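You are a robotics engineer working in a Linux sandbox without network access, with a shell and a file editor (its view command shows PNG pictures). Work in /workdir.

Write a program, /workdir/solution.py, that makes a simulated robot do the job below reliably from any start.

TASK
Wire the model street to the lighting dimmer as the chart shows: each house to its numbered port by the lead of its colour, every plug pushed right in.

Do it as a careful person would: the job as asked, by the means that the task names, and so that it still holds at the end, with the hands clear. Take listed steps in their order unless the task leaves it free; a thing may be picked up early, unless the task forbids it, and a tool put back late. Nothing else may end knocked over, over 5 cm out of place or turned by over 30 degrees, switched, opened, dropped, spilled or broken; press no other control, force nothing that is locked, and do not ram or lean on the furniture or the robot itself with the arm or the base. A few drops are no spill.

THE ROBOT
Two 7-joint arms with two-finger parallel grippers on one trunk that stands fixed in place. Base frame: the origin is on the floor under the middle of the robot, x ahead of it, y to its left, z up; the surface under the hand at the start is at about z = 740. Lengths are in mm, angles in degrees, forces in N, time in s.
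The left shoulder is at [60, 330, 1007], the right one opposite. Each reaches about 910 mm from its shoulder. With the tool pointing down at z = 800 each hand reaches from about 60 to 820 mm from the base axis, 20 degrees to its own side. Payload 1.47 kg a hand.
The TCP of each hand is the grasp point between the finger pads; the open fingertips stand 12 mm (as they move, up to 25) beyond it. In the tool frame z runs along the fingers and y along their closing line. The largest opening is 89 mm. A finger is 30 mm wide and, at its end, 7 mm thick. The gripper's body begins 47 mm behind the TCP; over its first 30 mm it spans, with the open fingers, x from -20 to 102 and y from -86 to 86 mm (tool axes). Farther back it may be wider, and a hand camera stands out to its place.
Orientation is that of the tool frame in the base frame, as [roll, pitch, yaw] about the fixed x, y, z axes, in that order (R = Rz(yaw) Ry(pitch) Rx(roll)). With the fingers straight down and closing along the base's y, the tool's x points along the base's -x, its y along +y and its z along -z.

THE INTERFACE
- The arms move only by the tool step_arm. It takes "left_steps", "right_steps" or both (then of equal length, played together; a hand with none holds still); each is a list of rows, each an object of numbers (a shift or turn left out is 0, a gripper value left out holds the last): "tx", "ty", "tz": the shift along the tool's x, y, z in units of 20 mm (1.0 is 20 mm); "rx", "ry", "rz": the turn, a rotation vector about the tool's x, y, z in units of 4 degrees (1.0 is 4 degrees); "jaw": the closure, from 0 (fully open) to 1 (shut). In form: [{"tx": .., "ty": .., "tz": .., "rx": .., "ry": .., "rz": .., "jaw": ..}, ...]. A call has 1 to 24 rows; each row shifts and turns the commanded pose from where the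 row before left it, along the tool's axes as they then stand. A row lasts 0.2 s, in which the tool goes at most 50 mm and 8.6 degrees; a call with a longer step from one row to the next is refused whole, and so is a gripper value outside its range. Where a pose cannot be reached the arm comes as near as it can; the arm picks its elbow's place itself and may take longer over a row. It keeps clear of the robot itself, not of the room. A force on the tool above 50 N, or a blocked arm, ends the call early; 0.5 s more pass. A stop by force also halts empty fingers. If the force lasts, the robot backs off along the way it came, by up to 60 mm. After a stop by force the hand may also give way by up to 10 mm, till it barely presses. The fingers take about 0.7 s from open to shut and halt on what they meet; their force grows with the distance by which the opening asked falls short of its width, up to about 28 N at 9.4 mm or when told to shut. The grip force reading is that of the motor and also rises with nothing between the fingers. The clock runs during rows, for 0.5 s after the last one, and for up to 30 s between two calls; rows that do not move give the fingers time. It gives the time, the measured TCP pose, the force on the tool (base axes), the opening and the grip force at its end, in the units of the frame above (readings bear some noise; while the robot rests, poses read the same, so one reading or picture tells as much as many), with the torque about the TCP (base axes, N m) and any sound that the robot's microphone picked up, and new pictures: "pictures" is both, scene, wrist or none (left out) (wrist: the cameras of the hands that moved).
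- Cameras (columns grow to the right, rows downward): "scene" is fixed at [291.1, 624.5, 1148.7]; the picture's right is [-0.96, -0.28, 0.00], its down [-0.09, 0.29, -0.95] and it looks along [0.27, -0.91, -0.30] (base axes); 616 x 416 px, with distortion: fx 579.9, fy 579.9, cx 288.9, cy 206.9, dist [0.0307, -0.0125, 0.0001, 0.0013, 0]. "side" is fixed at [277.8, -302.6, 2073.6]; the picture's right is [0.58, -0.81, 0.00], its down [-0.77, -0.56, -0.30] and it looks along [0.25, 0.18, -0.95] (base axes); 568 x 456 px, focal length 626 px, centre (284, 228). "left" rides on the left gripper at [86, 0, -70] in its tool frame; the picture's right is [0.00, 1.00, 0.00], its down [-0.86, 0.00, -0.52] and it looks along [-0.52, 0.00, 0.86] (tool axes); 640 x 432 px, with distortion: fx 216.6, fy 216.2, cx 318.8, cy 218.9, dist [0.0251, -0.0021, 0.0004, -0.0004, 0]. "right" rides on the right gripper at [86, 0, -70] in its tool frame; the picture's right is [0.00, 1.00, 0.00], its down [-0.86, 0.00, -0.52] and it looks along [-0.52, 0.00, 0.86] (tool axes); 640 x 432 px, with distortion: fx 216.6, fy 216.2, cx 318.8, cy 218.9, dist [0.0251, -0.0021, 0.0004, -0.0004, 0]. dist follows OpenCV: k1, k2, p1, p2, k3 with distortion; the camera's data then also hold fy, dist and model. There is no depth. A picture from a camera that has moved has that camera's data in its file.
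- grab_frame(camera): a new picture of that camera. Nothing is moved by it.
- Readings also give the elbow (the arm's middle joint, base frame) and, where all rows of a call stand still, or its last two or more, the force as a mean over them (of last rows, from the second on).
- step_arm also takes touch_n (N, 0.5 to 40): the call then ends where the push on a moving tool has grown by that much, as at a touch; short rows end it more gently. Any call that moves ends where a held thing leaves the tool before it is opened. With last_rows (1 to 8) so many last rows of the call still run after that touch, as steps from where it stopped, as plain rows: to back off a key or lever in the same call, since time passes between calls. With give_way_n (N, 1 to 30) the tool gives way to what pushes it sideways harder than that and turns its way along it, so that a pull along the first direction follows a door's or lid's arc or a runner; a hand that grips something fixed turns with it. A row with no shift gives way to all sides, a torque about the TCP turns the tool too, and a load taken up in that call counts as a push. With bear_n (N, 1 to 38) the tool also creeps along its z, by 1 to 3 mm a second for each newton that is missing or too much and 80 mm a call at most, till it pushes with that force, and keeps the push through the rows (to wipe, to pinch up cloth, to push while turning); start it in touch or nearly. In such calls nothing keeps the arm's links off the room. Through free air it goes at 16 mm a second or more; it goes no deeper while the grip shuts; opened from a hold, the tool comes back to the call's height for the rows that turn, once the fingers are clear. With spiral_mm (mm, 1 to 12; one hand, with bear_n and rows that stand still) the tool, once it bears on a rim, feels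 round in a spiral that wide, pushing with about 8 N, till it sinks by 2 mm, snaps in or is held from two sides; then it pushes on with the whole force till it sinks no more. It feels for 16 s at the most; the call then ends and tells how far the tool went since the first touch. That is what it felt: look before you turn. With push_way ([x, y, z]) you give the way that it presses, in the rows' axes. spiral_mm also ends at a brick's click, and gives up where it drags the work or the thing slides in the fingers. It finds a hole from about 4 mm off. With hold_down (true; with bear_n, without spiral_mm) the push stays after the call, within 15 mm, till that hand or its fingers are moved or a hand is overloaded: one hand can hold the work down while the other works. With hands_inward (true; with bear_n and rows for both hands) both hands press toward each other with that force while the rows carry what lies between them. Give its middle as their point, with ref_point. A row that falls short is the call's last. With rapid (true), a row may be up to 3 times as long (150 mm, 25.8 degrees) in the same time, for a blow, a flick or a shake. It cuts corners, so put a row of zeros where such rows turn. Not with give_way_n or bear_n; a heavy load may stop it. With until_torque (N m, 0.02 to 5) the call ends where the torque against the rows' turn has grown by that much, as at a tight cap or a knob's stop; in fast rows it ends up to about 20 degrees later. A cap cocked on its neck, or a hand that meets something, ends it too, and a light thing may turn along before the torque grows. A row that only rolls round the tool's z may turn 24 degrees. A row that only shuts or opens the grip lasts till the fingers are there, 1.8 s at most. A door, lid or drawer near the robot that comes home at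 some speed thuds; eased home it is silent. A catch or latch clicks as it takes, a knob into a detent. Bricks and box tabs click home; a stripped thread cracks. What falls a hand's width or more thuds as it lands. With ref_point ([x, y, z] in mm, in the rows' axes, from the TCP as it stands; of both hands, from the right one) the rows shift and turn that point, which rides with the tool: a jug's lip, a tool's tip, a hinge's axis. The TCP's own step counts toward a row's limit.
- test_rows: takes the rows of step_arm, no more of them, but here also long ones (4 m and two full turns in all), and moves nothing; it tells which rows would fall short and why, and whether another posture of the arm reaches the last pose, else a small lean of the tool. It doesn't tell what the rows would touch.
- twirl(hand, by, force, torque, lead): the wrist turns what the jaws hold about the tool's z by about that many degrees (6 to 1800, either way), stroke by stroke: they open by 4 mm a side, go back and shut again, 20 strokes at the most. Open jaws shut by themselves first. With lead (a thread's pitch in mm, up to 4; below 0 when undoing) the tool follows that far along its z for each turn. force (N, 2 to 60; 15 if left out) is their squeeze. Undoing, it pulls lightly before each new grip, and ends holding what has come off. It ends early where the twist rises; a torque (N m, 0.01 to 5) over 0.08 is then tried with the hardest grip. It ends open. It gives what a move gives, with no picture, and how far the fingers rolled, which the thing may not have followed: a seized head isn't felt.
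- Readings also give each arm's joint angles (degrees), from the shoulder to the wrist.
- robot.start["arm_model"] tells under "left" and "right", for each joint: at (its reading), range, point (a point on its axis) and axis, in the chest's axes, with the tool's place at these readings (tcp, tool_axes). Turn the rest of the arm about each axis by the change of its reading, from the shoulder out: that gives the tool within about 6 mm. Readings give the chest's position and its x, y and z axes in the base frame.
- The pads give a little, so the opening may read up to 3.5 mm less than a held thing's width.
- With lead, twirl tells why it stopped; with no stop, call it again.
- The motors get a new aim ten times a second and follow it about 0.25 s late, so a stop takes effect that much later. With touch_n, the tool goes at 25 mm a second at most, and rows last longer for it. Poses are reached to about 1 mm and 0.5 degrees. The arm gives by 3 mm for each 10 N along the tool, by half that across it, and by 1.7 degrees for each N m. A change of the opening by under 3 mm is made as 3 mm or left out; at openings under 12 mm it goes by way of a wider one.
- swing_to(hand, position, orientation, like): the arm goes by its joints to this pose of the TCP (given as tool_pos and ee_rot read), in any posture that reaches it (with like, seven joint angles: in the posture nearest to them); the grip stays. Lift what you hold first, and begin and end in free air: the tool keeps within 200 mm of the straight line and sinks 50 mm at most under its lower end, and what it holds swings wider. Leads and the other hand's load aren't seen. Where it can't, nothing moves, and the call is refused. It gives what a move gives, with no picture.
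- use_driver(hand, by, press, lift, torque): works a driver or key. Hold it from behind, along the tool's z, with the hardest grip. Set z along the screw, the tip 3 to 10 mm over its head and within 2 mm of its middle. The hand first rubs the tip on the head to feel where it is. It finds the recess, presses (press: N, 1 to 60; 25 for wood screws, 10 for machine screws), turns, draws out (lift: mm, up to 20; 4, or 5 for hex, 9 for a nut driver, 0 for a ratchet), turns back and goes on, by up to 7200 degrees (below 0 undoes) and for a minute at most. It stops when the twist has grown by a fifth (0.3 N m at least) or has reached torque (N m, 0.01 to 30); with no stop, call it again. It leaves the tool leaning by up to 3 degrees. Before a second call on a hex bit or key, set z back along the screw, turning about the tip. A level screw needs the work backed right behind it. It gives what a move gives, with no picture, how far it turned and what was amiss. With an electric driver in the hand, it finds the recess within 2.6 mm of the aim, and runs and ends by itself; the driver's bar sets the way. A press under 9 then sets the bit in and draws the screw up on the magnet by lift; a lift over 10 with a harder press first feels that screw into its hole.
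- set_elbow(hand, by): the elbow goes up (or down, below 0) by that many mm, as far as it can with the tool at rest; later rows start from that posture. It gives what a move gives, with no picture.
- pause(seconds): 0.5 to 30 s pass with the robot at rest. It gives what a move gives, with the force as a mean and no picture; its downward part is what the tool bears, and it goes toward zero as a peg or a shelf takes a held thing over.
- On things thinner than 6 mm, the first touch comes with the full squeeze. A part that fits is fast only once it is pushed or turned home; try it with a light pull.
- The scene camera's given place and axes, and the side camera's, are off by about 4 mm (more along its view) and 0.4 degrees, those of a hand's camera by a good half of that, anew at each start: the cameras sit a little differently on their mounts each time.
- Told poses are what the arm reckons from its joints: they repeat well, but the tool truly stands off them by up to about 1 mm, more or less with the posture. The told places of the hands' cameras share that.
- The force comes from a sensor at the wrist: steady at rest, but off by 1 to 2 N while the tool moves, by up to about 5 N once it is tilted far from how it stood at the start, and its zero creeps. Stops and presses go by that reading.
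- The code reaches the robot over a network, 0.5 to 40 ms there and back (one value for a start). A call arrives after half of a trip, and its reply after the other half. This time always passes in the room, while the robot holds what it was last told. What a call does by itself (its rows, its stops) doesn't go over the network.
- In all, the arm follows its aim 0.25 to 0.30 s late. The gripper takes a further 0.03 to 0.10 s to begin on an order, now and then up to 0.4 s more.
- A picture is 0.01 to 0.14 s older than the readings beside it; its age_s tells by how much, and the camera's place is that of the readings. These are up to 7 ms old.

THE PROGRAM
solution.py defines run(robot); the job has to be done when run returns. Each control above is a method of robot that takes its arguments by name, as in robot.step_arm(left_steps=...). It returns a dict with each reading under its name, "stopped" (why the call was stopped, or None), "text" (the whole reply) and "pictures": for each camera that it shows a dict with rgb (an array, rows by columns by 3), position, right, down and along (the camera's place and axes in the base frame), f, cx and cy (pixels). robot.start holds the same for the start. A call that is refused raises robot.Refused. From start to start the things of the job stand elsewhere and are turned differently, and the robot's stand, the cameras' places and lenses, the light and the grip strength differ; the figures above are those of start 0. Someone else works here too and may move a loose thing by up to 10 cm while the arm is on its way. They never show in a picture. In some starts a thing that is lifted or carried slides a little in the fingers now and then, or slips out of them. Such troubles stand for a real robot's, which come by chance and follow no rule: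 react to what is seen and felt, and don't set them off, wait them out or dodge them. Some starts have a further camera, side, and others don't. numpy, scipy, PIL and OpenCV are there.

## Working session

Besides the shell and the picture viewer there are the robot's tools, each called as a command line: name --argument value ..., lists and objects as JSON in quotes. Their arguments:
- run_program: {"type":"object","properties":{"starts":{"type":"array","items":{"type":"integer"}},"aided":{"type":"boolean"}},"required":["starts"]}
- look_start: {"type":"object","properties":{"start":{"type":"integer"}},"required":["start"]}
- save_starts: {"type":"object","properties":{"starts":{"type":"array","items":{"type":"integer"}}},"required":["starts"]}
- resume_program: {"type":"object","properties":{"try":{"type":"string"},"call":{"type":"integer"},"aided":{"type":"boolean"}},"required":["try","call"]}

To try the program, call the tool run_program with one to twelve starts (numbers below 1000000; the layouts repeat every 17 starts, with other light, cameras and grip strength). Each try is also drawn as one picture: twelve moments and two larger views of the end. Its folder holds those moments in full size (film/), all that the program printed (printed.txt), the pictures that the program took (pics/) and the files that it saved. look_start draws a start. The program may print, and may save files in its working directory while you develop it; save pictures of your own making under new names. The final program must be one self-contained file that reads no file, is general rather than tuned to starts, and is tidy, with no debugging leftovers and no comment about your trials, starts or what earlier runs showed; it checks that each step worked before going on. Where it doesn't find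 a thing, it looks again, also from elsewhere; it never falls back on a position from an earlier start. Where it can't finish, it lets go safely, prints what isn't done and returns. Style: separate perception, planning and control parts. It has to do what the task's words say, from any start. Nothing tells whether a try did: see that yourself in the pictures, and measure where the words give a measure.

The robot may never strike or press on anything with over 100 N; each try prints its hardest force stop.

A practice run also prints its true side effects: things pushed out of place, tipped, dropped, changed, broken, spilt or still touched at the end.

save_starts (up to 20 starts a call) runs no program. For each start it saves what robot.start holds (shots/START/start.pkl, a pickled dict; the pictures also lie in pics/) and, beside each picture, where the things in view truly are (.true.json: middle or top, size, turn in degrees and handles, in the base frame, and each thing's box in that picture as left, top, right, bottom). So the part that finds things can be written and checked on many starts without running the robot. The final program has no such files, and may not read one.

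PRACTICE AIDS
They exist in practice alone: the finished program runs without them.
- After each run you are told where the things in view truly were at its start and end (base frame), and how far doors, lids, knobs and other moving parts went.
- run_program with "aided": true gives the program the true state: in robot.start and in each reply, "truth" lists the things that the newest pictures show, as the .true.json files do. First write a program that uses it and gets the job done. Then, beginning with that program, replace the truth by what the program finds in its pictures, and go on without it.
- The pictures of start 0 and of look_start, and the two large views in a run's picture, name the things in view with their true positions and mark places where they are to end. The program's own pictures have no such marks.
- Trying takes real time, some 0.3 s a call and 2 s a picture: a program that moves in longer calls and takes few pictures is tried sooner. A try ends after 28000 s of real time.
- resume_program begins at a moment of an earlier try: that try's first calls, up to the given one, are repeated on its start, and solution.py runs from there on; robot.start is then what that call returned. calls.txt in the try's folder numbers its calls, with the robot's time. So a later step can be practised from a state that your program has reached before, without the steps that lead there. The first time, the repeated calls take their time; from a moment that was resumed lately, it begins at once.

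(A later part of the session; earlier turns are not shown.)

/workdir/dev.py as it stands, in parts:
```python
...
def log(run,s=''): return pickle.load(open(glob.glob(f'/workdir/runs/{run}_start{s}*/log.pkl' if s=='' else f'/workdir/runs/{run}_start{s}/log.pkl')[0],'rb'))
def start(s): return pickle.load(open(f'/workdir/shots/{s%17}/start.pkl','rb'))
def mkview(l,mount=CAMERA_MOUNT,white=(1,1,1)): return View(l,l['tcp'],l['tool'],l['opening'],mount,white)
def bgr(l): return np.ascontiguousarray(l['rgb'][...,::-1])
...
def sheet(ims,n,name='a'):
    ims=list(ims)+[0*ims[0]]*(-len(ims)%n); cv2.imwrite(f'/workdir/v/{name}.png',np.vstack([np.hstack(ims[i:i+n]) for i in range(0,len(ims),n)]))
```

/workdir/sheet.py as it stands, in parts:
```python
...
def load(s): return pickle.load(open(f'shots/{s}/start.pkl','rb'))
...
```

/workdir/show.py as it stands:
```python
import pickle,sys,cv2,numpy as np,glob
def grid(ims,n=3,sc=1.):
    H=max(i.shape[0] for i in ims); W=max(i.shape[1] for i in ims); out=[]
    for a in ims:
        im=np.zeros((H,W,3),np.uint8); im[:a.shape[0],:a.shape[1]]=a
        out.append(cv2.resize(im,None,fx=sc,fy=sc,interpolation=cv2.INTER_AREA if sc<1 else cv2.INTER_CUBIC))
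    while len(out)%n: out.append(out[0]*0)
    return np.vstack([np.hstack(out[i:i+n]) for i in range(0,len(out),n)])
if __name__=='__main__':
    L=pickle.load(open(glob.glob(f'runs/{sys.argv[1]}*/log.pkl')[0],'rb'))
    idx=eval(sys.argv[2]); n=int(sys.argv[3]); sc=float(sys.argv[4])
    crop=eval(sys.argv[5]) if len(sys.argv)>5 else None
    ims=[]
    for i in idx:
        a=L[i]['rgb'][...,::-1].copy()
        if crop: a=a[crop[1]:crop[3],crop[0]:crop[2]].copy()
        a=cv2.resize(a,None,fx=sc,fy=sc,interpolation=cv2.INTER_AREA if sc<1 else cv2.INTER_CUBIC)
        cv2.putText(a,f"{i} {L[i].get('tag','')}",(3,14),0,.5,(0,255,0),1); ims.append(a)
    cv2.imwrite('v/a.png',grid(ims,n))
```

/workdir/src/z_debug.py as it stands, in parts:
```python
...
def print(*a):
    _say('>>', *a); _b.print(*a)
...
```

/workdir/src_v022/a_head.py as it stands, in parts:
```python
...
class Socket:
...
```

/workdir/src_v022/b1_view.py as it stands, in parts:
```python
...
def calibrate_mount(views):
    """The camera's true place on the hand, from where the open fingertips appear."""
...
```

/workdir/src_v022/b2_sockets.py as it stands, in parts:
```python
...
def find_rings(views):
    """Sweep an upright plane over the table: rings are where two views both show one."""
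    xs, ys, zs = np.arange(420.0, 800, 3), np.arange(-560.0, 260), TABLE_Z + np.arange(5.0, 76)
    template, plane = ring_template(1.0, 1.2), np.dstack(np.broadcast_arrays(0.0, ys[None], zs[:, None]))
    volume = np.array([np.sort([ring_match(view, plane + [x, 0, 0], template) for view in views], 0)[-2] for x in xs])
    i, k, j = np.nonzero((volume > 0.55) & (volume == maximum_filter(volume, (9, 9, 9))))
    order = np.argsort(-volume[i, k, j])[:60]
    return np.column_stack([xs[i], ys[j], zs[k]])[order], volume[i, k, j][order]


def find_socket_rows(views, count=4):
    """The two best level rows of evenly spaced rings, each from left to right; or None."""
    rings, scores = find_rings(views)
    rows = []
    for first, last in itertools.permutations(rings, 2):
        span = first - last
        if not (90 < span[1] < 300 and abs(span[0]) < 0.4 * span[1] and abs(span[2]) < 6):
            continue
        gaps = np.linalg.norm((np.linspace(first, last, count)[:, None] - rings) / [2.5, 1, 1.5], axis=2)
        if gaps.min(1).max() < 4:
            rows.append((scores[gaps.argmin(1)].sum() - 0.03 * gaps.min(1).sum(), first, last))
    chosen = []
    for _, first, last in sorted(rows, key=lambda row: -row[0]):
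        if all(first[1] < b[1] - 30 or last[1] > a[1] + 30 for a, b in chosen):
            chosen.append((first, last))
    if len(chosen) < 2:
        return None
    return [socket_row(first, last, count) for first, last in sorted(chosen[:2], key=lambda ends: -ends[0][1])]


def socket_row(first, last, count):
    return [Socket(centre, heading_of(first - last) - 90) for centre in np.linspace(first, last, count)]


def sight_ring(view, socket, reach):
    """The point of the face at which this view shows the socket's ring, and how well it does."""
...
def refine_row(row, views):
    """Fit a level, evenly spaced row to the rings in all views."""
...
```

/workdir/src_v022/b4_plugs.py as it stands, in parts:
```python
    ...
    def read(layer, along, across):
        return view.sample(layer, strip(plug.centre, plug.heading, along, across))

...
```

```bash
cd /workdir && cat src/b4_plugs.py; cat dev.py mk.sh; ls shots
```

```text
# ---- Plugs and cords ------------------------------------------------------------------

LYING_Z = TABLE_Z + BODY_RADIUS
CIRCLE = np.column_stack([f(np.linspace(0, 2 * np.pi, 12, endpoint=False)) for f in (np.cos, np.sin)])
BODY = ((BODY_FRONT, BODY_RADIUS), (BODY_BACK, BODY_RADIUS))
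BOOT = ((BODY_BACK, BOOT_RADII[1]), (BOOT_END, BOOT_RADII[0]))
CORD_STUB = ((BOOT_END, CORD_RADIUS), (BOOT_END - 6, CORD_RADIUS))


def outside_by(view, plug, pixels, parts=(BODY, BOOT, CORD_STUB)):
    """How many pixels each pixel lies outside the plug's outline; below 0 inside."""
    axis = plug.axis
    side = unit(np.cross(axis, view.position - plug.centre))
    circle = CIRCLE @ [side, np.cross(side, axis)]
    along, radius = np.array(parts).transpose(2, 0, 1)[..., None, None]
    distances = []
    for rim in view.project(plug.centre + along * axis + radius * circle).reshape(len(parts), -1, 2):
        outline = rim[cv2.convexHull(rim.astype(np.float32), returnPoints=False)[:, 0]]
        normals = (np.roll(outline, -1, 0) - outline)[:, ::-1] * [1, -1]
        normals /= np.linalg.norm(normals, axis=1, keepdims=True) + 1e-9
        distances.append((pixels @ normals.T - (outline * normals).sum(1)).max(1))
    return np.min(distances, 0)


def pixels_around(view, plug, margin):
    """The pixels within about margin mm of the plug's outline."""
    scale = view.focal[0] / max(view.depth(plug.centre), 30)
    ends = view.project(plug.point([BOOT_END - 6, BODY_FRONT]))
    reach, size = 2 * (BODY_RADIUS + margin) * scale, view.grey.shape[::-1]
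    low, high = np.clip([ends.min(0) - reach, ends.max(0) + reach], 0, size).astype(int)
    pixels = np.mgrid[low[0]:high[0], low[1]:high[1]].reshape(2, -1).T
    return pixels[outside_by(view, plug, pixels) < margin * scale]


def fit_outline(view, model, spread, margins):
    """The plug model(values) whose outline fits the view best, for values within about spread of zero.

    Each pass looks at so many mm around the outline. What fingers or other leads hide is left out.
    """
    values, spread = np.zeros(len(spread)), np.array(spread, float)
    colour = model(values).colour
    for margin in margins:
        pixels = pixels_around(view, model(values), margin)
        cover, weight = (layer[pixels[:, 1], pixels[:, 0]] for layer in (view.colours[colour], view.unhidden[colour]))

        def misfit(trial):
            inside = 0.5 - 0.5 * np.tanh(outside_by(view, model(trial), pixels))
            return np.concatenate([weight * (inside - cover), trial / spread])

        values = least_squares(misfit, values, loss="soft_l1", f_scale=0.3, xtol=1e-3, ftol=1e-3, max_nfev=15).x
    plug = model(values)
    plug.quality = plug_quality(view, plug)
    return plug


def strip(centre, heading, along, across):
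    """A level grid of points about a centre, at these distances along and across a heading."""
    return centre + np.outer(along, direction(heading))[:, None] + np.outer(across, direction(heading + 90))


def plug_quality(view, plug):
    """About 1 for a plug in full sight: a coloured body and boot with free sides, and a bright pin.

    A bunch of cords is told from it by going on where the pin should be.
    """
    def read(layer, along, across):
        return view.sample(layer, strip(plug.centre, plug.heading, along, across))

    def filled(along, across):
        weight = read(view.unhidden[plug.colour], along, across)
        return ((read(cover, along, across) * weight).mean() + 0.05) / (0.95 * weight.mean() + 0.1)

    cover, sides = view.colours[plug.colour], (-1, 1)
    body = sorted(filled(np.arange(8) + back, side * np.arange(1.5, 5)) for back in (-14, -6, 2) for side in sides)
    boot = filled(np.arange(BOOT_END - 5, BODY_BACK - 4), [-1, 0, 1])
    pin = read(view.shine, np.arange(BODY_FRONT + 4, PIN_TIP - 1), [-1, 0, 1]).mean()
    beside = [read(cover, np.arange(BOOT_END, BODY_FRONT), side * np.arange(9, 13)).mean() for side in sides]
    going_on = np.sort(read(cover, np.arange(17, 32, 2), np.arange(-13, 14)).sum(1))[1] / (4 * CORD_RADIUS)
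    hidden = 1 - read(view.unhidden[plug.colour], np.arange(BODY_BACK, BODY_FRONT), np.arange(-5, 6)).mean()
    return (0.65 * np.mean(body[:3]) + 0.2 * boot + 0.25 * pin
            - min(beside) - 0.1 * max(beside) - 0.4 * min(going_on, 1) - 0.5 * hidden ** 4)


def fit_lying(view, guess):
    def model(v):
        return Plug(guess.colour, np.array([*guess.centre[:2] + v[:2], LYING_Z]), wrap(guess.heading + v[2]))
    return fit_outline(view, model, (5, 5, 15), margins=(4, 2.5))


def fit_seated(view, colour, socket):
    """Fit a plug in a socket; also gives the gap between its body and the face."""
    def model(v):
        return Socket(socket.centre + v[1] * socket.left, socket.heading).plug(colour, gap=v[0])
    plug = fit_outline(view, model, (8, 1), margins=(9, 4))
    return plug, (socket.centre - plug.point(BODY_FRONT)) @ socket.inward


def without_plugs(view, cover, plugs, margin=1.5):
    """A colour cover with these plugs rubbed out."""
    cover = cover.copy()
    for plug in plugs:
        pixels = pixels_around(view, plug, margin)
        cover[pixels[:, 1], pixels[:, 0]] = 0
    return cover


def around(point, reach):
    """The square area about a point, as its low and high corner."""
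    return point[:2] - reach, point[:2] + reach


def table_grid(low, high, z, step=1.0):
    xs, ys = np.arange(low[0], high[0], step), np.arange(low[1], high[1], step)
    return np.dstack(np.broadcast_arrays(xs[:, None], ys[None], z))


def plug_filters(heading, step):
    """Filters for the colour and for the shine of a plug seen from above with this heading."""
    x, y = np.mgrid[-20:21, -20:21] * step
    way = direction(heading)
    along, across = x * way[0] + y * way[1], np.abs(y * way[0] - x * way[1])
    body = (along > BODY_BACK) & (along < BODY_FRONT) & (across < BODY_RADIUS)
    boot = (along > BOOT_END) & (along <= BODY_BACK) & (across < BOOT_RADII[0])
    pin = (along > BODY_FRONT + 2) & (along < PIN_TIP) & (across < PIN_RADIUS)
    around = (along > BOOT_END) & (along < BODY_FRONT + 8) & (across < 12) & ((across > 8) | (along > BODY_FRONT + 3))
    return np.float32(0.8 * body / body.sum() + 0.2 * boot / boot.sum() - 0.6 * around / around.sum()), np.float32(0.3 * pin / pin.sum())


def guess_lying(view, colour, area, known):
    """Rough places of plugs of a colour in an area (low corner, high corner), best first."""
    step, headings = 1.5, np.arange(-180, 180, 10)
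    grid = table_grid(area[0] - 30, area[1] + 30, LYING_Z, step)
    cover = np.maximum(without_plugs(view, view.colours[colour], known), 0.35 * view.other_colours(colour))
    plans = view.sample(cover, grid), view.sample(view.shine, grid)
    answers = np.array([sum(cv2.filter2D(plan, -1, kernel, borderType=cv2.BORDER_CONSTANT)
                            for plan, kernel in zip(plans, plug_filters(heading, step))) for heading in headings])
    answers *= np.all((area[0] < grid[..., :2]) & (grid[..., :2] < area[1]), -1)
    peaks = np.argwhere((answers > 0.5) & (answers == maximum_filter(answers, (3, 5, 5), mode="wrap")))
    guesses = [Plug(colour, grid[i, j], headings[k]) for k, i, j in sorted(peaks, key=lambda peak: -answers[tuple(peak)])[:60]]
    for guess in guesses:
        guess.quality = plug_quality(view, guess)
    return sorted(guesses, key=lambda guess: -guess.quality)


def apart(view, plug, others):
    """Whether the plug's body shows at another place of the picture than those of the others."""
    def body(of):
        return view.project(of.point([-10, -2, 6])) * view.depth(plug.centre) / view.focal[0]
    return all(np.linalg.norm(body(other) - body(plug)[:, None], axis=2).min() > 9 for other in others)


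def may_be_buried(view, plug):
    """Whether a plug may lie here under cords: some of its colour shows, and little bare table."""
    body = strip(plug.centre, plug.heading, np.arange(BODY_BACK + 1, BODY_FRONT - 1), np.arange(-4, 5))
    own = view.sample(view.colours[plug.colour], body)
    return own.mean() > 0.04 and (view.sample(view.unhidden[plug.colour], body) * (1 - own)).mean() < 0.35


def find_lying(view, colour, area, seated, most, seen_before):
    """The loose plugs of a colour in an area; failing that, those seen before that cords may hide by now."""
    plugs = []
    for guess in guess_lying(view, colour, area, seated):
        if guess.quality > 0.5 and len(plugs) < most and apart(view, guess, seated + plugs):
            fitted = fit_lying(view, guess)
            plug = fitted if fitted.quality > guess.quality - 0.08 else guess
            if plug.quality > 0.58 and apart(view, plug, seated):
                plugs.append(plug)
    for plug in seen_before:
        if plug.colour == colour and len(plugs) < most and apart(view, plug, plugs) and may_be_buried(view, plug):
            plugs.append(fit_lying(view, plug) if view.depth(plug.centre) < 200 else plug)
    return plugs


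def cord_stretches(view, colour, area):
    """Points and headings on a lead's cord in an area, with a cost that is low where it lies straight and free."""
    grid = table_grid(*area, TABLE_Z + CORD_RADIUS, 3)
    own, headings = view.colours[colour], np.arange(-180, 0, 15)
    taken = np.maximum(own, 1 - view.unhidden[colour])
    middle, sides = (np.array([strip(0, heading, np.arange(-15, 16, 3), across).reshape(-1, 3) for heading in headings])
                     for across in ([0], [-16, -13, -10, -7, 7, 10, 13, 16]))
    for point in grid[view.sample(own, grid) > 0.5]:
        costs = 10 * (1 - view.sample(own, point + middle).mean(1)) + 40 * view.sample(taken, point + sides).mean(1)
        yield point, headings[costs.argmin()], costs.min()


CORD_STEP = 5.0


def trace_cord(view, plug, length=90.0):
    """Points along the cord from the plug's boot, CORD_STEP apart, as far as it can be followed."""
    cover = cv2.GaussianBlur(np.maximum(view.colours[plug.colour], 0.4 * view.other_colours(plug.colour)), (0, 0), 1.0)
    points, heading, blind = [plug.point(BOOT_END)], plug.heading + 180, 0
    turns, ahead = np.arange(-24, 25, 3.0), np.arange(2.0, 16, 2)
    while len(points) * CORD_STEP <= length and blind < 4:
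        angles = np.radians(heading + turns[:, None] * (0.8 + ahead / 25))
        probes = points[-1] + ahead[:, None] * np.dstack([np.cos(angles), np.sin(angles), 0 * angles])
        probes[..., 2] = TABLE_Z + CORD_RADIUS + 4 * 0.8 ** len(points)
        heading += turns[(view.sample(cover, probes).mean(1) - 0.1 * (turns / 24) ** 2).argmax()]
        points.append(np.array([*(points[-1] + CORD_STEP * direction(heading))[:2], probes[0, 0, 2]]))
        blind = 0 if view.sample(view.colours[plug.colour], points[-1][None])[0] > 0.3 else blind + 1
    return np.array(points[:len(points) - blind])


class LeadEnd:
    """A loose plug with the first stretch of its cord, and the clutter of other cords around them.

    A station is a distance along it from the plug's middle, negative toward the cord.
    """

    def __init__(self, view, plug):
        self.view, self.plug, self.cord = view, plug, trace_cord(view, plug)
        self.last_station = BOOT_END - CORD_STEP * (len(self.cord) - 1)
        own = without_plugs(view, view.colours[plug.colour], [plug], margin=2.5)
        for point in self.point(np.arange(self.last_station, BOOT_END)):
            radius = (CORD_RADIUS + 2.5) * view.focal[0] / view.depth(point)
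            cv2.circle(own, np.round(view.project(point)).astype(int).tolist(), int(np.ceil(radius)), 0.0, -1)
        self.clutter = np.maximum(own, view.other_colours(plug.colour))

    def point(self, station):
        known = np.vstack([self.cord[::-1], self.plug.point(100.0)])
        stations = [*np.linspace(self.last_station, BOOT_END, len(self.cord)), 100.0]
        return np.stack([np.interp(station, stations, values) for values in known.T], -1)

    def heading(self, station):
        return heading_of(self.point(station + 12) - self.point(station - 12))

    def cord_length(self, centre, heading, along, across):
        """About how many mm of other cords lie in a strip on either side of a line; what isn't seen counts too."""
        offsets = np.arange(*across) + 0.5
        points = strip(centre, heading, np.arange(*along), [*offsets, *-offsets])
        return self.view.sample(self.clutter, points, outside=0.2).sum() / (2 * CORD_RADIUS)

    def covered_stations(self):
        """Where other cords run over the plug."""
        stations = np.arange(BOOT_END, PIN_TIP)
        points = strip(self.plug.centre + BODY_RADIUS / 2 * UP, self.plug.heading, stations, np.arange(-2, 3))
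        return stations[self.view.sample(self.clutter, points).mean(1) > 0.25]
import pickle,glob,cv2,numpy as np,time,sys
from show import grid
np.set_printoptions(precision=1,suppress=True,linewidth=200)
def src(*names):
    fs=sorted(glob.glob('/workdir/src/[a-y]*.py'))
    return ''.join(open(f).read() for f in fs)
exec(src())
def log(run,s=''): return pickle.load(open(glob.glob(f'/workdir/runs/{run}_start{s}*/log.pkl' if s=='' else f'/workdir/runs/{run}_start{s}/log.pkl')[0],'rb'))
def start(s): return pickle.load(open(f'/workdir/shots/{s%17}/start.pkl','rb'))
def mkview(l,mount=CAMERA_MOUNT,white=(1,1,1)): return View(l,l['tcp'],l['tool'],l['opening'],mount,white)
def bgr(l): return np.ascontiguousarray(l['rgb'][...,::-1])
def things(l):
    T=l['truth']; return T['things'] if isinstance(T,dict) else T
class Run:
    def __init__(s,run,st):
        s.L=log(run,st); j=pickle.load(open(f'/workdir/runs/{run}_start{st}/job.pkl','rb')); s.mount,s.white=j['mount'],j['white']
        s.rows=[[Socket(c,h) for c,h in r] for r in j['rows']]; s.room=Room(j['wall'],s.rows); s.conn=j['conn']
    def view(s,i): return mkview(s.L[i],s.mount,s.white)
    def tagged(s,*t): return [i for i,l in enumerate(s.L) if l['tag'] in t]
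    def plugs(s,i):
        return [Plug(t['name'].split()[0],np.array(t['centre']),wrap(t['yaw']+90),90-t['tilt']) for t in things(s.L[i]) if 'plug' in t['name']]
    def held(s,i):
        l=s.L[i]; return min(s.plugs(i),key=lambda p:np.linalg.norm(p.centre-l['tcp']))
    def crop(s,i,box=(270,110,370,290),z=3,gain=1.0,label=''):
        im=bgr(s.L[i])[box[1]:box[3],box[0]:box[2]]; im=np.clip(cv2.resize(im,None,fx=z,fy=z,interpolation=cv2.INTER_CUBIC)*gain,0,255).astype(np.uint8)
        im=np.ascontiguousarray(im[::-1,::-1]); cv2.putText(im,f'{i} {label}',(3,14),0,.5,(255,255,255),1); return im
def sheet(ims,n,name='a'):
    ims=list(ims)+[0*ims[0]]*(-len(ims)%n); cv2.imwrite(f'/workdir/v/{name}.png',np.vstack([np.hstack(ims[i:i+n]) for i in range(0,len(ims),n)]))
#!/bin/sh
# mk.sh [final]
cd /workdir
if [ "$1" = final ]; then cat src/[a-y]*.py > solution.py; else cat src/*.py > solution.py; fi
python3 -m py_compile solution.py && (python3 -m pyflakes solution.py 2>/dev/null; true)
python3 - <<'P'
import ast,collections,glob
src=''.join(open(f).read() for f in sorted(glob.glob('/workdir/src/[a-y]*.py'))); t=ast.parse(src); names=[]
for n in t.body:
    if isinstance(n,(ast.FunctionDef,ast.ClassDef)): names.append(n.name)
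    elif isinstance(n,ast.Assign): names+=[x.id for y in n.targets for x in ast.walk(y) if isinstance(x,ast.Name)]
d=[k for k,v in collections.Counter(names).items() if v>1]
if d: print('DUPLICATES',d)
used=collections.Counter([x.id for x in ast.walk(t) if isinstance(x,ast.Name) and isinstance(x.ctx,ast.Load)]+[x.attr for x in ast.walk(t) if isinstance(x,ast.Attribute)])
meth=[m.name for n in t.body if isinstance(n,ast.ClassDef) for m in n.body if isinstance(m,ast.FunctionDef) and not m.name.startswith('__')]
u=[n for n in names+meth if not used[n] and n!='run']
if u: print('UNUSED',u)
P
0
1
10
11
12
13
14
15
16
2
3
4
5
55
6
61
62
7
8
9
```

```bash
cd /workdir && cat runs/023_start62/trace.txt | cut -c1-220 | head -40; echo; cat runs/023_start61/trace.txt | cut -c1-220 | head -30; echo; cat runs/023_start55/trace.txt | cut -c1-200 | head; cat sh.py | head -30
```

```text
   . park_other_hand 3.2 [391.3, -409.7, 1043.6, 0.0, -0.0, 0.0] F [0, 0, 0] g 0.1 op 88.8 q [-63, -36, 38, 129, 21, 82, 145]  
   SWING travel 9.9 [540.0, -169.6, 960.2, 0.2, 11.9, 0.0] F [0, 0, 0] g 0.0 op 88.8 q [43, 0, -23, 122, -6, 47, -157]  
   pic 0 find_sockets
   . travel 11.3 [539.7, -170.5, 904.6, 0.1, 30.3, -0.1] F [0, 0, 0] g 0.0 op 88.8 q [40, -1, -22, 140, -38, 15, -128]  
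   pic 1 find_sockets
   . travel 17.0 [515.1, 40.3, 868.8, -2.6, 27.9, -0.0] F [0, 0, 0] g 0.0 op 88.8 q [51, 19, -9, 116, -36, 30, -105]  
   pic 2 read_wiring
   . travel 19.6 [513.1, -272.8, 852.5, 0.3, 27.8, -0.1] F [0, 0, 0] g 0.0 op 88.8 q [28, -1, -25, 151, -36, 2, -143]  
   pic 3 read_wiring
   . read_wiring 21.8 [513.2, -271.5, 936.0, 0.2, 27.8, -0.1] F [0, 0, 0] g 0.1 op 88.8 q [36, -16, -29, 148, -30, 21, -149]  the arm was blocked (forearm on something outside); the com ['the right forearm leant on somet
   SWING travel 28.6 [580.2, -131.3, 1055.7, -0.1, 42.1, 0.1] F [0, 0, 0] g 0.1 op 88.8 q [108, 72, -111, 122, 79, 57, 157]  ['the right forearm leant on something, up to 6 N']
   pic 4 read_wiring
   SWING travel 36.2 [514.8, 51.2, 868.6, -2.4, 27.9, 0.1] F [0, 0, 0] g 0.0 op 88.8 q [104, 42, -65, 115, 32, 29, -151]  
   pic 5 read_wiring
   SWING travel 42.6 [512.9, -260.2, 853.0, 0.0, 27.9, -0.0] F [0, 0, 0] g 0.1 op 88.8 q [105, 59, -92, 144, 92, 46, 132]  
   pic 6 read_wiring
   . read_wiring 45.1 [512.7, -260.4, 944.9, 0.0, 27.9, -0.0] F [0, 0, 0] g 0.0 op 88.8 q [110, 60, -109, 141, 75, 55, 140]  
   SWING travel 51.0 [580.9, -83.8, 1025.2, -0.1, 41.9, -0.1] F [0, 0, 0] g 0.0 op 88.8 q [-36, -4, 64, 124, -38, 25, -121]  
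   pic 7 read_wiring
   . travel 53.9 [512.9, 27.9, 868.2, -2.1, 28.3, 0.1] F [0, 0, 0] g 0.1 op 88.8 q [-9, 30, 58, 116, -70, 47, -87]  
   pic 8 read_wiring
   SWING travel 58.9 [512.8, -283.8, 852.9, 0.2, 28.0, -0.0] F [0, 0, 0] g 0.2 op 88.8 q [103, 40, -90, 145, 84, 29, 128]  
   pic 9 read_wiring
   . read_wiring 61.6 [512.7, -283.5, 945.1, 0.0, 28.0, 0.0] F [0, 0, 0] g 0.1 op 88.8 q [115, 46, -111, 143, 66, 43, 141]  
   SWING travel 66.3 [581.1, -179.4, 1085.5, 0.0, 42.0, 0.0] F [0, 0, 0] g 0.0 op 88.8 q [-60, -41, 67, 126, 50, 36, 164]  
   pic 10 read_wiring
   SWING travel 73.5 [515.5, 64.3, 868.0, -2.3, 28.0, -0.1] F [0, 0, 0] g 0.0 op 88.8 q [80, 26, -38, 114, -12, 27, -120]  
   pic 11 read_wiring
   SWING travel 79.3 [513.0, -246.7, 852.5, 0.1, 27.9, -0.2] F [0, 0, 0] g 0.0 op 88.8 q [106, 34, -86, 144, 77, 21, 138]  
   pic 12 read_wiring
   . read_wiring 82.5 [512.4, -246.9, 945.8, 0.2, 27.9, -0.2] F [0, 0, 0] g 0.0 op 88.8 q [120, 43, -110, 143, 61, 39, 150]  
   SWING travel 88.5 [580.9, -31.0, 1055.6, 0.2, 41.8, -0.3] F [0, 0, 0] g 0.0 op 88.8 q [40, 2, -6, 114, -42, 35, -117]  
   pic 13 read_wiring
>> Giving up: the chart could not be read.
Traceback (most recent call last):
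  File "solution.py", line 1722, in run
    job.read_wiring(job.find_sockets())
    ~~~~~~~~~~~~~~~^^^^^^^^^^^^^^^^^^^^
  File "solution.py", line 1506, in read_wiring
    raise Trouble("the chart could not be read")

   . park_other_hand 2.2 [374.7, -393.8, 1003.6, 0.0, -0.0, 0.0] F [0, 0, 0] g 0.2 op 88.7 q [-59, -40, 37, 138, 24, 77, 146]  
   SWING travel 8.9 [539.9, -170.0, 959.7, -0.2, 11.9, -0.1] F [0, 0, 0] g 0.1 op 88.7 q [4, 0, 16, 122, -6, 48, -157]  
   pic 0 find_sockets
   . travel 10.3 [539.8, -170.3, 905.4, 0.2, 30.1, 0.2] F [0, 1, 0] g 0.0 op 88.7 q [1, -1, 16, 140, -34, 15, -131]  
   pic 1 find_sockets
   . travel 15.9 [511.1, -24.6, 854.2, -0.0, 28.2, -0.0] F [0, 0, 0] g 0.1 op 88.7 q [15, 14, 22, 127, -55, 26, -98]  
   pic 2 read_wiring
   SWING travel 21.4 [510.0, -270.0, 855.5, 0.0, 27.9, 0.3] F [0, 0, 0] g 0.0 op 88.7 q [106, 42, -91, 145, 84, 31, 131]  
   pic 3 read_wiring
   . read_wiring 23.4 [509.2, -269.4, 944.7, 0.1, 27.9, 0.2] F [0, 0, 0] g 0.0 op 88.7 q [116, 48, -111, 143, 66, 44, 143]  
>> Giving up: it found no way there; nothing moved.
   . run 24.2 [509.2, -269.3, 944.5, 0.1, 27.9, 0.2] F [0, 0, 0] g 0.1 op 88.7 q [116, 48, -111, 143, 67, 44, 143]  
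>> Not done: none of the wiring.
cpu 4.7

>> Giving up: the arm has no room for this move.
Traceback (most recent call last):
  File "solution.py", line 1721, in run
    job.park_other_hand()
    ~~~~~~~~~~~~~~~~~~~^^
  File "solution.py", line 1471, in park_other_hand
    other.move(make_pose([260, 310, 990], 5), settle=0)
    ~~~~~~~~~~^^^^^^^^^^^^^^^^^^^^^^^^^^^^^^^^^^^^^^^^^
  File "solution.py", line 1216, in move
    raise Trouble("the arm has no room for this move")
from dev import *
# sh.py run start tag|indices [first] [count]
R=Run(sys.argv[1],sys.argv[2]); a=sys.argv[3]
I=[int(x) for x in a.split(',')] if a[0].isdigit() else R.tagged(*a.split(','))
if len(sys.argv)>4: I=I[int(sys.argv[4]):int(sys.argv[4])+int(sys.argv[5])]
def box(i): return (110,20,530,280) if R.L[i]['tag'] not in('plug_in','check_hold') else (180,130,460,330)
n=3 if len(I)>4 else 2
sheet([cv2.resize(R.crop(i,box(i),2,1.15,R.L[i]['tag']),(1500//n,930//n),interpolation=cv2.INTER_AREA) for i in I],n)
```

```bash
cd /workdir && python3 - <<'P'
from dev import *
L=log('023',62)
ims=[np.ascontiguousarray(bgr(l)[::-1,::-1]) for l in L[:6]]
sheet(ims,2)
for n in list(range(17))+[55,61,62]:
    s=pickle.load(open(f'shots/{n}/start.pkl','rb'))
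    import json
    T=json.load(open(glob.glob(f'shots/{n}/pics/*scene*.true.json')[0]))
    T=T['things'] if isinstance(T,dict) else T
    print(n,np.round(s['left_tool_pos']),np.round(s['left_ee_rot']),np.round(s['left_joint angles']),np.round(s['right_tool_pos']),np.round(s['right_joint angles']))
print([ (t['name'],t.get('centre',t.get('top'))) for t in T])
P
```

```text
0 [ 458.   64. 1015.] [180.   0. 180.] [  27.    0.    6.  109.    0.   71. -146.] [ 410. -330. 1036.] [-52. -35.  40. 129.  22.  80. 159.]
1 [ 458.   70. 1031.] [ 180.   -0. -180.] [  29.   -1.    4.  107.    0.   74. -147.] [ 420. -390. 1025.] [-58. -30.  40. 128.  19.  76. 153.]
2 [ 462.   16. 1094.] [-180.    0.  180.] [  26.    7.   13.   88.   -2.   85. -141.] [ 403. -323. 1049.] [-51. -37.  39. 128.  22.  83. 159.]
3 [ 390.   38. 1077.] [-180.   -0.  180.] [  37.   -8.    4.  107.    1.   81. -139.] [ 470. -411. 1030.] [-59. -17.  43. 119.  12.  74. 159.]
4 [ 463.   -1. 1096.] [ 180.    0. -180.] [  32.    9.    9.   84.   -1.   86. -140.] [ 448. -458. 1077.] [-69. -20.  42. 113.  13.  82. 150.]
5 [ 462.   29. 1084.] [-180.    0. -180.] [  26.    5.   11.   92.   -1.   83. -142.] [ 392. -302. 1070.] [-52. -41.  40. 125.  25.  88. 159.]
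6 [462.  30. 981.] [ 180.    0. -180.] [  27.    6.   10.  108.   -1.   66. -142.] [ 416. -398. 1070.] [-61. -31.  38. 122.  18.  84. 151.]
7 [ 463.   14. 1087.] [-180.    0. -180.] [  26.    7.   13.   89.   -2.   84. -141.] [ 476. -393. 1067.] [-60. -17.  44. 112.  12.  80. 161.]
8 [ 462.   19. 1057.] [180.   0. 180.] [  26.    6.   12.   96.   -1.   79. -141.] [ 405. -398. 1100.] [-62. -32.  36. 118.  18.  89. 150.]
9 [ 457.   75. 1048.] [ 180.   -0. -180.] [  29.   -2.    4.  105.    0.   76. -147.] [ 402. -352. 1032.] [-62. -40.  43. 130.  27.  83. 150.]
10 [ 459.   61. 1010.] [-180.    0.  180.] [  27.    1.    7.  109.   -0.   70. -146.] [ 384. -372. 1070.] [-63. -42.  38. 126.  25.  89. 147.]
11 [ 387.   58. 1078.] [-180.    0. -180.] [  37.  -10.    3.  110.    1.   80. -141.] [ 367. -282. 1077.] [-54. -49.  39. 127.  29.  94. 157.]
12 [ 459.   62. 1014.] [-180.    0. -180.] [  27.    1.    7.  109.   -0.   71. -146.] [ 366. -283. 1079.] [-54. -49.  39. 126.  28.  94. 157.]
13 [ 391.   32. 1092.] [ 180.    0. -180.] [  37.   -6.    5.  103.    0.   83. -138.] [ 426. -307. 1012.] [-49. -31.  43. 130.  22.  75. 164.]
14 [ 459.   58. 1008.] [-180.    0. -180.] [  27.    1.    7.  109.   -0.   70. -146.] [ 404. -349. 1087.] [-66. -40.  42. 120.  26.  91. 150.]
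15 [459. -58. 981.] [-180.    0.  180.] [  39.   16.    6.   94.   -2.   70. -134.] [ 305. -392. 1010.] [-58. -55.  30. 146.  24.  86. 138.]
16 [ 457.   76. 1016.] [180.   0. 180.] [  29.   -1.    4.  110.    0.   71. -148.] [ 406. -360. 1008.] [-93. -69.  55. 129.  50. 101. 126.]
55 [ 525.   52. 1034.] [-180.    0. -180.] [   6.   14.   28.   90.   -7.   77. -145.] [ 401. -373. 1061.] [-58. -36.  37. 126.  21.  84. 152.]
61 [ 387.   59. 1109.] [180.   0. 180.] [  33.  -10.    6.  104.    1.   86. -141.] [ 375. -394. 1004.] [-59. -40.  37. 138.  24.  77. 146.]
62 [ 492.   24. 1073.] [180.   0. 180.] [  17.   11.   21.   87.   -4.   83. -142.] [ 391. -410. 1044.] [-63. -36.  38. 129.  21.  82. 145.]
[('red lead', [340.0, 61.0, 742.0]), ('red jack plug', [366.0, -65.0, 746.0]), ('red jack plug', [321.0, -66.0, 746.0]), ('yellow lead', [492.0, -350.0, 742.0]), ('yellow jack plug', [494.0, -221.0, 746.0]), ('yellow jack plug', [538.0, -229.0, 746.0]), ('green lead', [464.0, 0.0, 742.0]), ('green jack plug', [465.0, -130.0, 746.0]), ('green jack plug', [420.0, -122.0, 746.0]), ('blue lead', [351.0, -299.0, 742.0]), ('blue jack plug', [338.0, -170.0, 746.0]), ('blue jack plug', [383.0, -174.0, 746.0]), ('flat card box inner wall', [473.0, 194.0, 741.0]), ('flat card box wall top', [473.0, 221.0, 741.0]), ('flat card box front wall', [473.0, 249.0, 741.0]), ('flat card box right front ear', [579.0, 248.0, 741.0])]
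```

View /workdir/v/a.png

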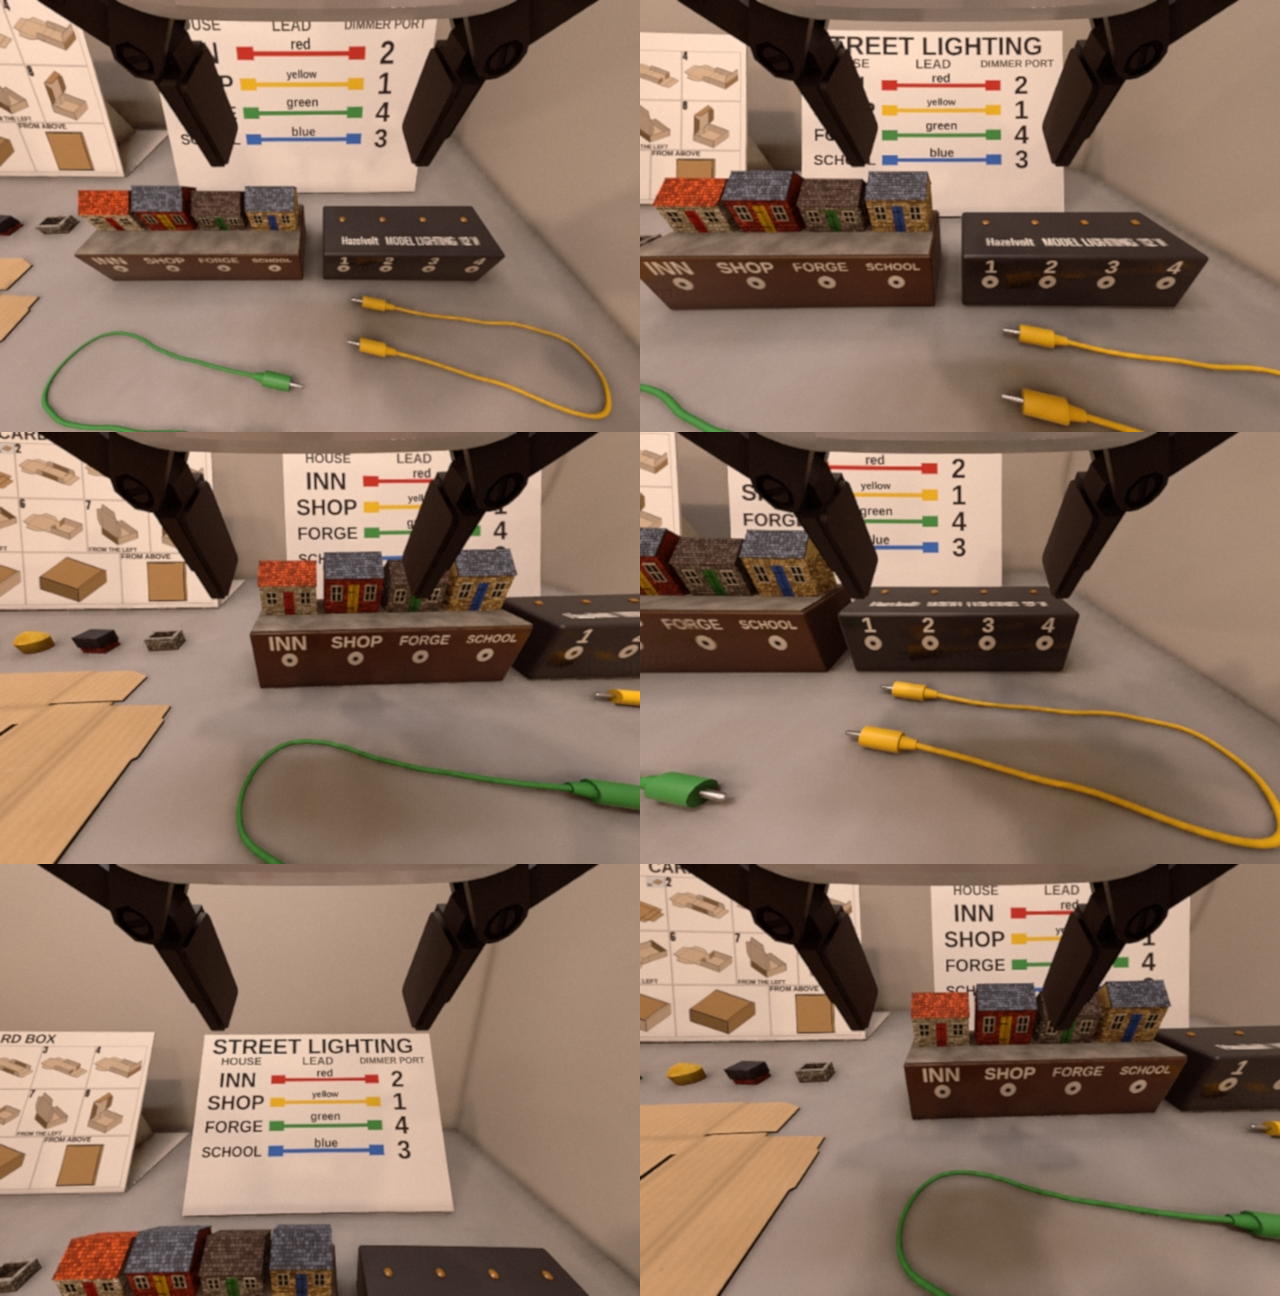

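```bash
cd /workdir && python3 - <<'P'
from dev import *
L=log('023',62)
V=[mkview(l) for l in L[:2]]
m=calibrate_mount(V); V=[mkview(l,m) for l in L[:2]]
r,s=find_rings(V)
for a,b in zip(r[:30],s[:30]): print(a,round(float(b),2))
for y in (66,6,-54,-114):
    S=Socket(np.array([568.,y,774]),0)
    print(y,[ (p.round(1).tolist(),round(float(q),2)) for p,q in (sight_ring(v,S,6) for v in V)])
P
```

```text
[570. -54. 771.] 0.93
[ 567. -116.  775.] 0.93
[ 567. -295.  776.] 0.92
[ 567. -344.  776.] 0.92
[567.   2. 775.] 0.92
[ 570. -348.  771.] 0.91
[ 570. -298.  771.] 0.91
[ 570. -197.  771.] 0.9
[567.  61. 775.] 0.89
[ 570. -248.  771.] 0.89
[567.  17. 792.] 0.75
[570.  22. 789.] 0.75
[ 570. -348.  790.] 0.73
[ 570. -297.  790.] 0.66
[621.  25. 804.] 0.63
[567.  72. 792.] 0.63
[603. -81. 759.] 0.62
[ 591. -230.  799.] 0.62
[576. -72. 805.] 0.61
[570.  77. 789.] 0.61
[570.  56. 789.] 0.61
[ 588. -373.  755.] 0.6
[ 567. -245.  792.] 0.6
[567.  51. 793.] 0.59
[ 588. -316.  755.] 0.58
[ 723. -115.  757.] 0.58
[570. -67. 789.] 0.58
[ 588. -258.  755.] 0.57
[ 588. -264.  802.] 0.57
[ 588. -252.  802.] 0.57
66 [([568.0, 63.0, 773.8], 0.91), ([568.0, 63.2, 773.5], 0.97)]
6 [([568.0, 3.5, 774.0], 0.93), ([568.0, 3.8, 773.5], 0.98)]
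-54 [([568.0, -56.0, 774.0], 0.94), ([568.0, -55.5, 773.8], 0.98)]
-114 [([568.0, -115.5, 774.0], 0.95), ([568.0, -115.0, 773.8], 0.98)]
```

```bash
cd /workdir && cp -r src src_v023 && python3 - <<'P'
import re
p='src/b2_sockets.py'; s=open(p).read()
old=s[s.index('def find_socket_rows'):s.index('def socket_row')]
new='''def guess_rows(views, count=4):
    """Level rows of evenly spaced rings, each from left to right; the likeliest first."""
    rings, scores = find_rings(views)
    rows = []
    for first, last in itertools.permutations(rings, 2):
        span = first - last
        if 90 < span[1] < 300 and abs(span[0]) < 0.4 * span[1] and abs(span[2]) < 8:
            gaps = np.linalg.norm((np.linspace(first, last, count)[:, None] - rings) / [2.5, 1, 1.5], axis=2)
            if gaps.min(1).max() < 6:
                rows.append((scores[gaps.argmin(1)].sum() - 0.03 * gaps.min(1).sum(), socket_row(first, last, count)))
    return [row for _, row in sorted(rows, key=lambda row: -row[0])]


def find_socket_rows(views):
    """The two rows of sockets, the left one first; or None."""
    rows = []
    for guess in guess_rows(views)[:20]:
        if all(guess[0].centre[1] < row[-1].centre[1] - 30 or guess[-1].centre[1] > row[0].centre[1] + 30 for row in rows):
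            row = refine_row(guess, views)
            if row_shows(row, views):
                rows.append(row)
    return sorted(rows, key=lambda row: -row[0].centre[1]) if len(rows) == 2 else None


'''
s=s.replace(old,new)
s=s.replace("np.arange(420.0, 800, 3)","np.arange(420.0, 800, 2)")
s+='''

def row_shows(row, views):
    """Whether at least two views plainly show each ring of the row where it should be."""
    return all(sum(sight_ring(view, socket, 1.5)[1] > 0.8 for view in views) >= 2 for socket in row)
'''
open(p,'w').write(s)
P
cat > e19.py <<'P'
from dev import *
from multiprocessing import Pool
import os
def one(f):
    L=pickle.load(open(f,'rb')); L=[l for l in L if l['tag']=='find_sockets'][:2]
    if len(L)<2: return None
    t=time.process_time()
    V=[mkview(l) for l in L]; m=calibrate_mount(V); V=[mkview(l,m) for l in L]
    rows=find_socket_rows(V); t=time.process_time()-t
    if not rows: return f,None
    worst=min(sight_ring(v,s,1.5)[1] for v in V for r in rows for s in r)
    false=0
    for g in guess_rows(V)[:20]:
        r=refine_row(g,V)
        if min(np.linalg.norm(r[0].centre-q[0].centre)+np.linalg.norm(r[-1].centre-q[-1].centre) for q in rows)>8:
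            false=max(false,min(sight_ring(v,s,1.5)[1] for v in V for s in r))
    return f[5:-8],[np.round(r[i].centre).astype(int).tolist() for r in rows for i in (0,-1)],round(float(worst),2),round(float(false),2),round(t,1)
if __name__=='__main__':
    fs=sorted(glob.glob('runs/0[12]*/log.pkl'))
    with Pool(os.cpu_count()) as p:
        for o in p.map(one,fs):
            if o: print(*o)
P
nproc; OMP_NUM_THREADS=1 python3 e19.py
```

```text
2
011_start0 [[666, 63, 774], [665, -115, 774], [665, -196, 774], [664, -344, 774]] 0.96 0.0 5.3
011_start13 [[666, 63, 774], [666, -115, 774], [667, -196, 773], [667, -346, 773]] 0.97 0.0 4.5
013_start0 [[665, 63, 775], [664, -115, 775], [665, -196, 774], [664, -344, 774]] 0.96 0.0 4.5
013_start1 [[618, 65, 774], [617, -114, 774], [617, -195, 773], [617, -344, 773]] 0.93 0.5 4.5
013_start10 [[569, 62, 775], [568, -116, 775], [568, -197, 775], [568, -346, 775]] 0.9 0.46 4.4
013_start7 [[667, 64, 773], [667, -115, 773], [666, -196, 774], [667, -345, 774]] 0.96 0.0 4.5
014_start0 [[666, 62, 775], [664, -115, 775], [665, -196, 774], [664, -344, 774]] 0.97 0.0 5.3
014_start10 [[569, 63, 774], [569, -116, 774], [568, -197, 774], [568, -347, 774]] 0.89 0.0 4.4
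014_start13 [[665, 63, 774], [665, -115, 774], [666, -196, 774], [666, -345, 774]] 0.97 0.0 4.5
014_start7 [[668, 66, 773], [668, -114, 773], [667, -196, 774], [667, -345, 774]] 0.96 0.0 4.6
015_start0 [[667, 64, 774], [666, -115, 774], [666, -196, 773], [665, -345, 773]] 0.96 0.0 4.4
015_start10 [[569, 63, 774], [569, -116, 774], [568, -197, 774], [568, -347, 774]] 0.89 0.53 4.4
015_start13 [[666, 63, 774], [666, -115, 774], [666, -196, 774], [666, -345, 774]] 0.97 0.0 4.7
015_start7 [[668, 66, 773], [668, -114, 773], [667, -196, 774], [667, -345, 774]] 0.96 0.0 4.4
017_start18 [[616, 62, 773], [617, -116, 773], [615, -197, 775], [616, -345, 775]] 0.96 0.0 4.7
017_start19 [[667, 63, 772], [668, -116, 772], [667, -197, 773], [669, -348, 773]] 0.97 0.0 4.6
017_start20 [[664, 59, 773], [664, -117, 773], [664, -198, 774], [664, -347, 774]] 0.97 0.0 4.5
017_start21 [[668, 15, 773], [669, -165, 773], [669, -247, 773], [669, -397, 773]] 0.91 0.53 4.6
017_start22 [[669, 68, 771], [670, -113, 771], [668, -196, 773], [669, -345, 773]] 0.96 0.0 4.2
017_start23 [[618, 64, 775], [618, -114, 775], [619, -196, 775], [618, -345, 775]] 0.96 0.0 3.9
017_start25 [[667, 62, 774], [667, -116, 774], [667, -197, 773], [668, -347, 773]] 0.96 0.0 4.4
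017_start26 [[666, 64, 774], [667, -115, 774], [666, -196, 775], [667, -345, 775]] 0.97 0.0 4.1
017_start28 [[569, 67, 777], [568, -112, 777], [570, -194, 774], [569, -344, 774]] 0.95 0.0 4.4
017_start29 [[666, 65, 774], [667, -114, 774], [666, -195, 775], [667, -344, 775]] 0.96 0.0 4.6
017_start31 [[667, 66, 773], [668, -114, 773], [667, -195, 774], [668, -345, 774]] 0.96 0.0 4.2
017_start32 [[666, -36, 774], [668, -214, 774], [667, -295, 775], [669, -445, 775]] 0.97 0.0 3.7
022_start34 [[667, 63, 773], [666, -116, 773], [666, -197, 773], [666, -346, 773]] 0.97 0.0 4.3
022_start35 [[618, 65, 774], [618, -115, 774], [616, -196, 774], [616, -344, 774]] 0.92 0.51 4.2
022_start36 [[667, 63, 775], [667, -115, 775], [668, -196, 774], [668, -345, 774]] 0.95 0.54 4.2
022_start38 [[669, 15, 775], [669, -165, 775], [669, -246, 774], [669, -396, 774]] 0.97 0.0 4.5
022_start40 [[619, 66, 773], [618, -114, 773], [618, -196, 771], [616, -345, 771]] 0.96 0.0 4.4
022_start41 [[668, 65, 772], [669, -114, 772], [668, -196, 772], [669, -347, 772]] 0.96 0.0 4.3
022_start43 [[665, 61, 774], [665, -116, 774], [664, -197, 775], [664, -345, 775]] 0.97 0.0 4.4
022_start44 [[572, 71, 770], [572, -113, 770], [572, -197, 769], [572, -350, 769]] 0.91 0.53 4.3
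022_start45 [[568, 64, 776], [567, -114, 776], [567, -195, 775], [567, -343, 775]] 0.93 0.0 4.2
022_start47 [[666, 66, 775], [668, -113, 775], [666, -194, 776], [667, -342, 776]] 0.94 0.62 4.5
022_start48 [[667, 62, 774], [667, -116, 774], [666, -197, 774], [666, -346, 774]] 0.95 0.0 4.3
022_start50 [[669, 64, 775], [669, -115, 775], [670, -196, 774], [670, -346, 774]] 0.95 0.0 4.3
023_start51 [[667, 64, 774], [667, -115, 774], [668, -196, 774], [668, -346, 774]] 0.97 0.0 4.5
023_start54 [[663, 65, 773], [663, -113, 773], [665, -195, 772], [666, -344, 772]] 0.96 0.0 4.4
023_start56 [[666, 61, 774], [666, -116, 774], [666, -197, 773], [667, -347, 773]] 0.97 0.0 4.5
023_start57 [[616, 63, 774], [616, -115, 774], [616, -196, 775], [616, -344, 775]] 0.95 0.0 4.3
023_start58 [[668, 66, 774], [668, -113, 774], [668, -195, 774], [669, -344, 774]] 0.96 0.0 4.4
023_start59 [[667, 65, 773], [667, -115, 773], [667, -196, 773], [667, -345, 773]] 0.97 0.0 4.3
023_start61 [[567, 65, 774], [567, -115, 774], [566, -196, 775], [566, -343, 775]] 0.94 0.0 4.3
023_start62 [[568, 63, 773], [568, -115, 773], [568, -197, 773], [569, -346, 773]] 0.91 0.0 4.4
023_start63 [[669, 63, 774], [669, -115, 774], [669, -197, 774], [669, -347, 774]] 0.97 0.55 4.4
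023_start64 [[667, 63, 774], [668, -115, 774], [668, -197, 774], [668, -347, 774]] 0.95 0.59 4.3
023_start66 [[667, -33, 773], [669, -213, 773], [669, -295, 774], [670, -445, 774]] 0.96 0.0 4.2
```

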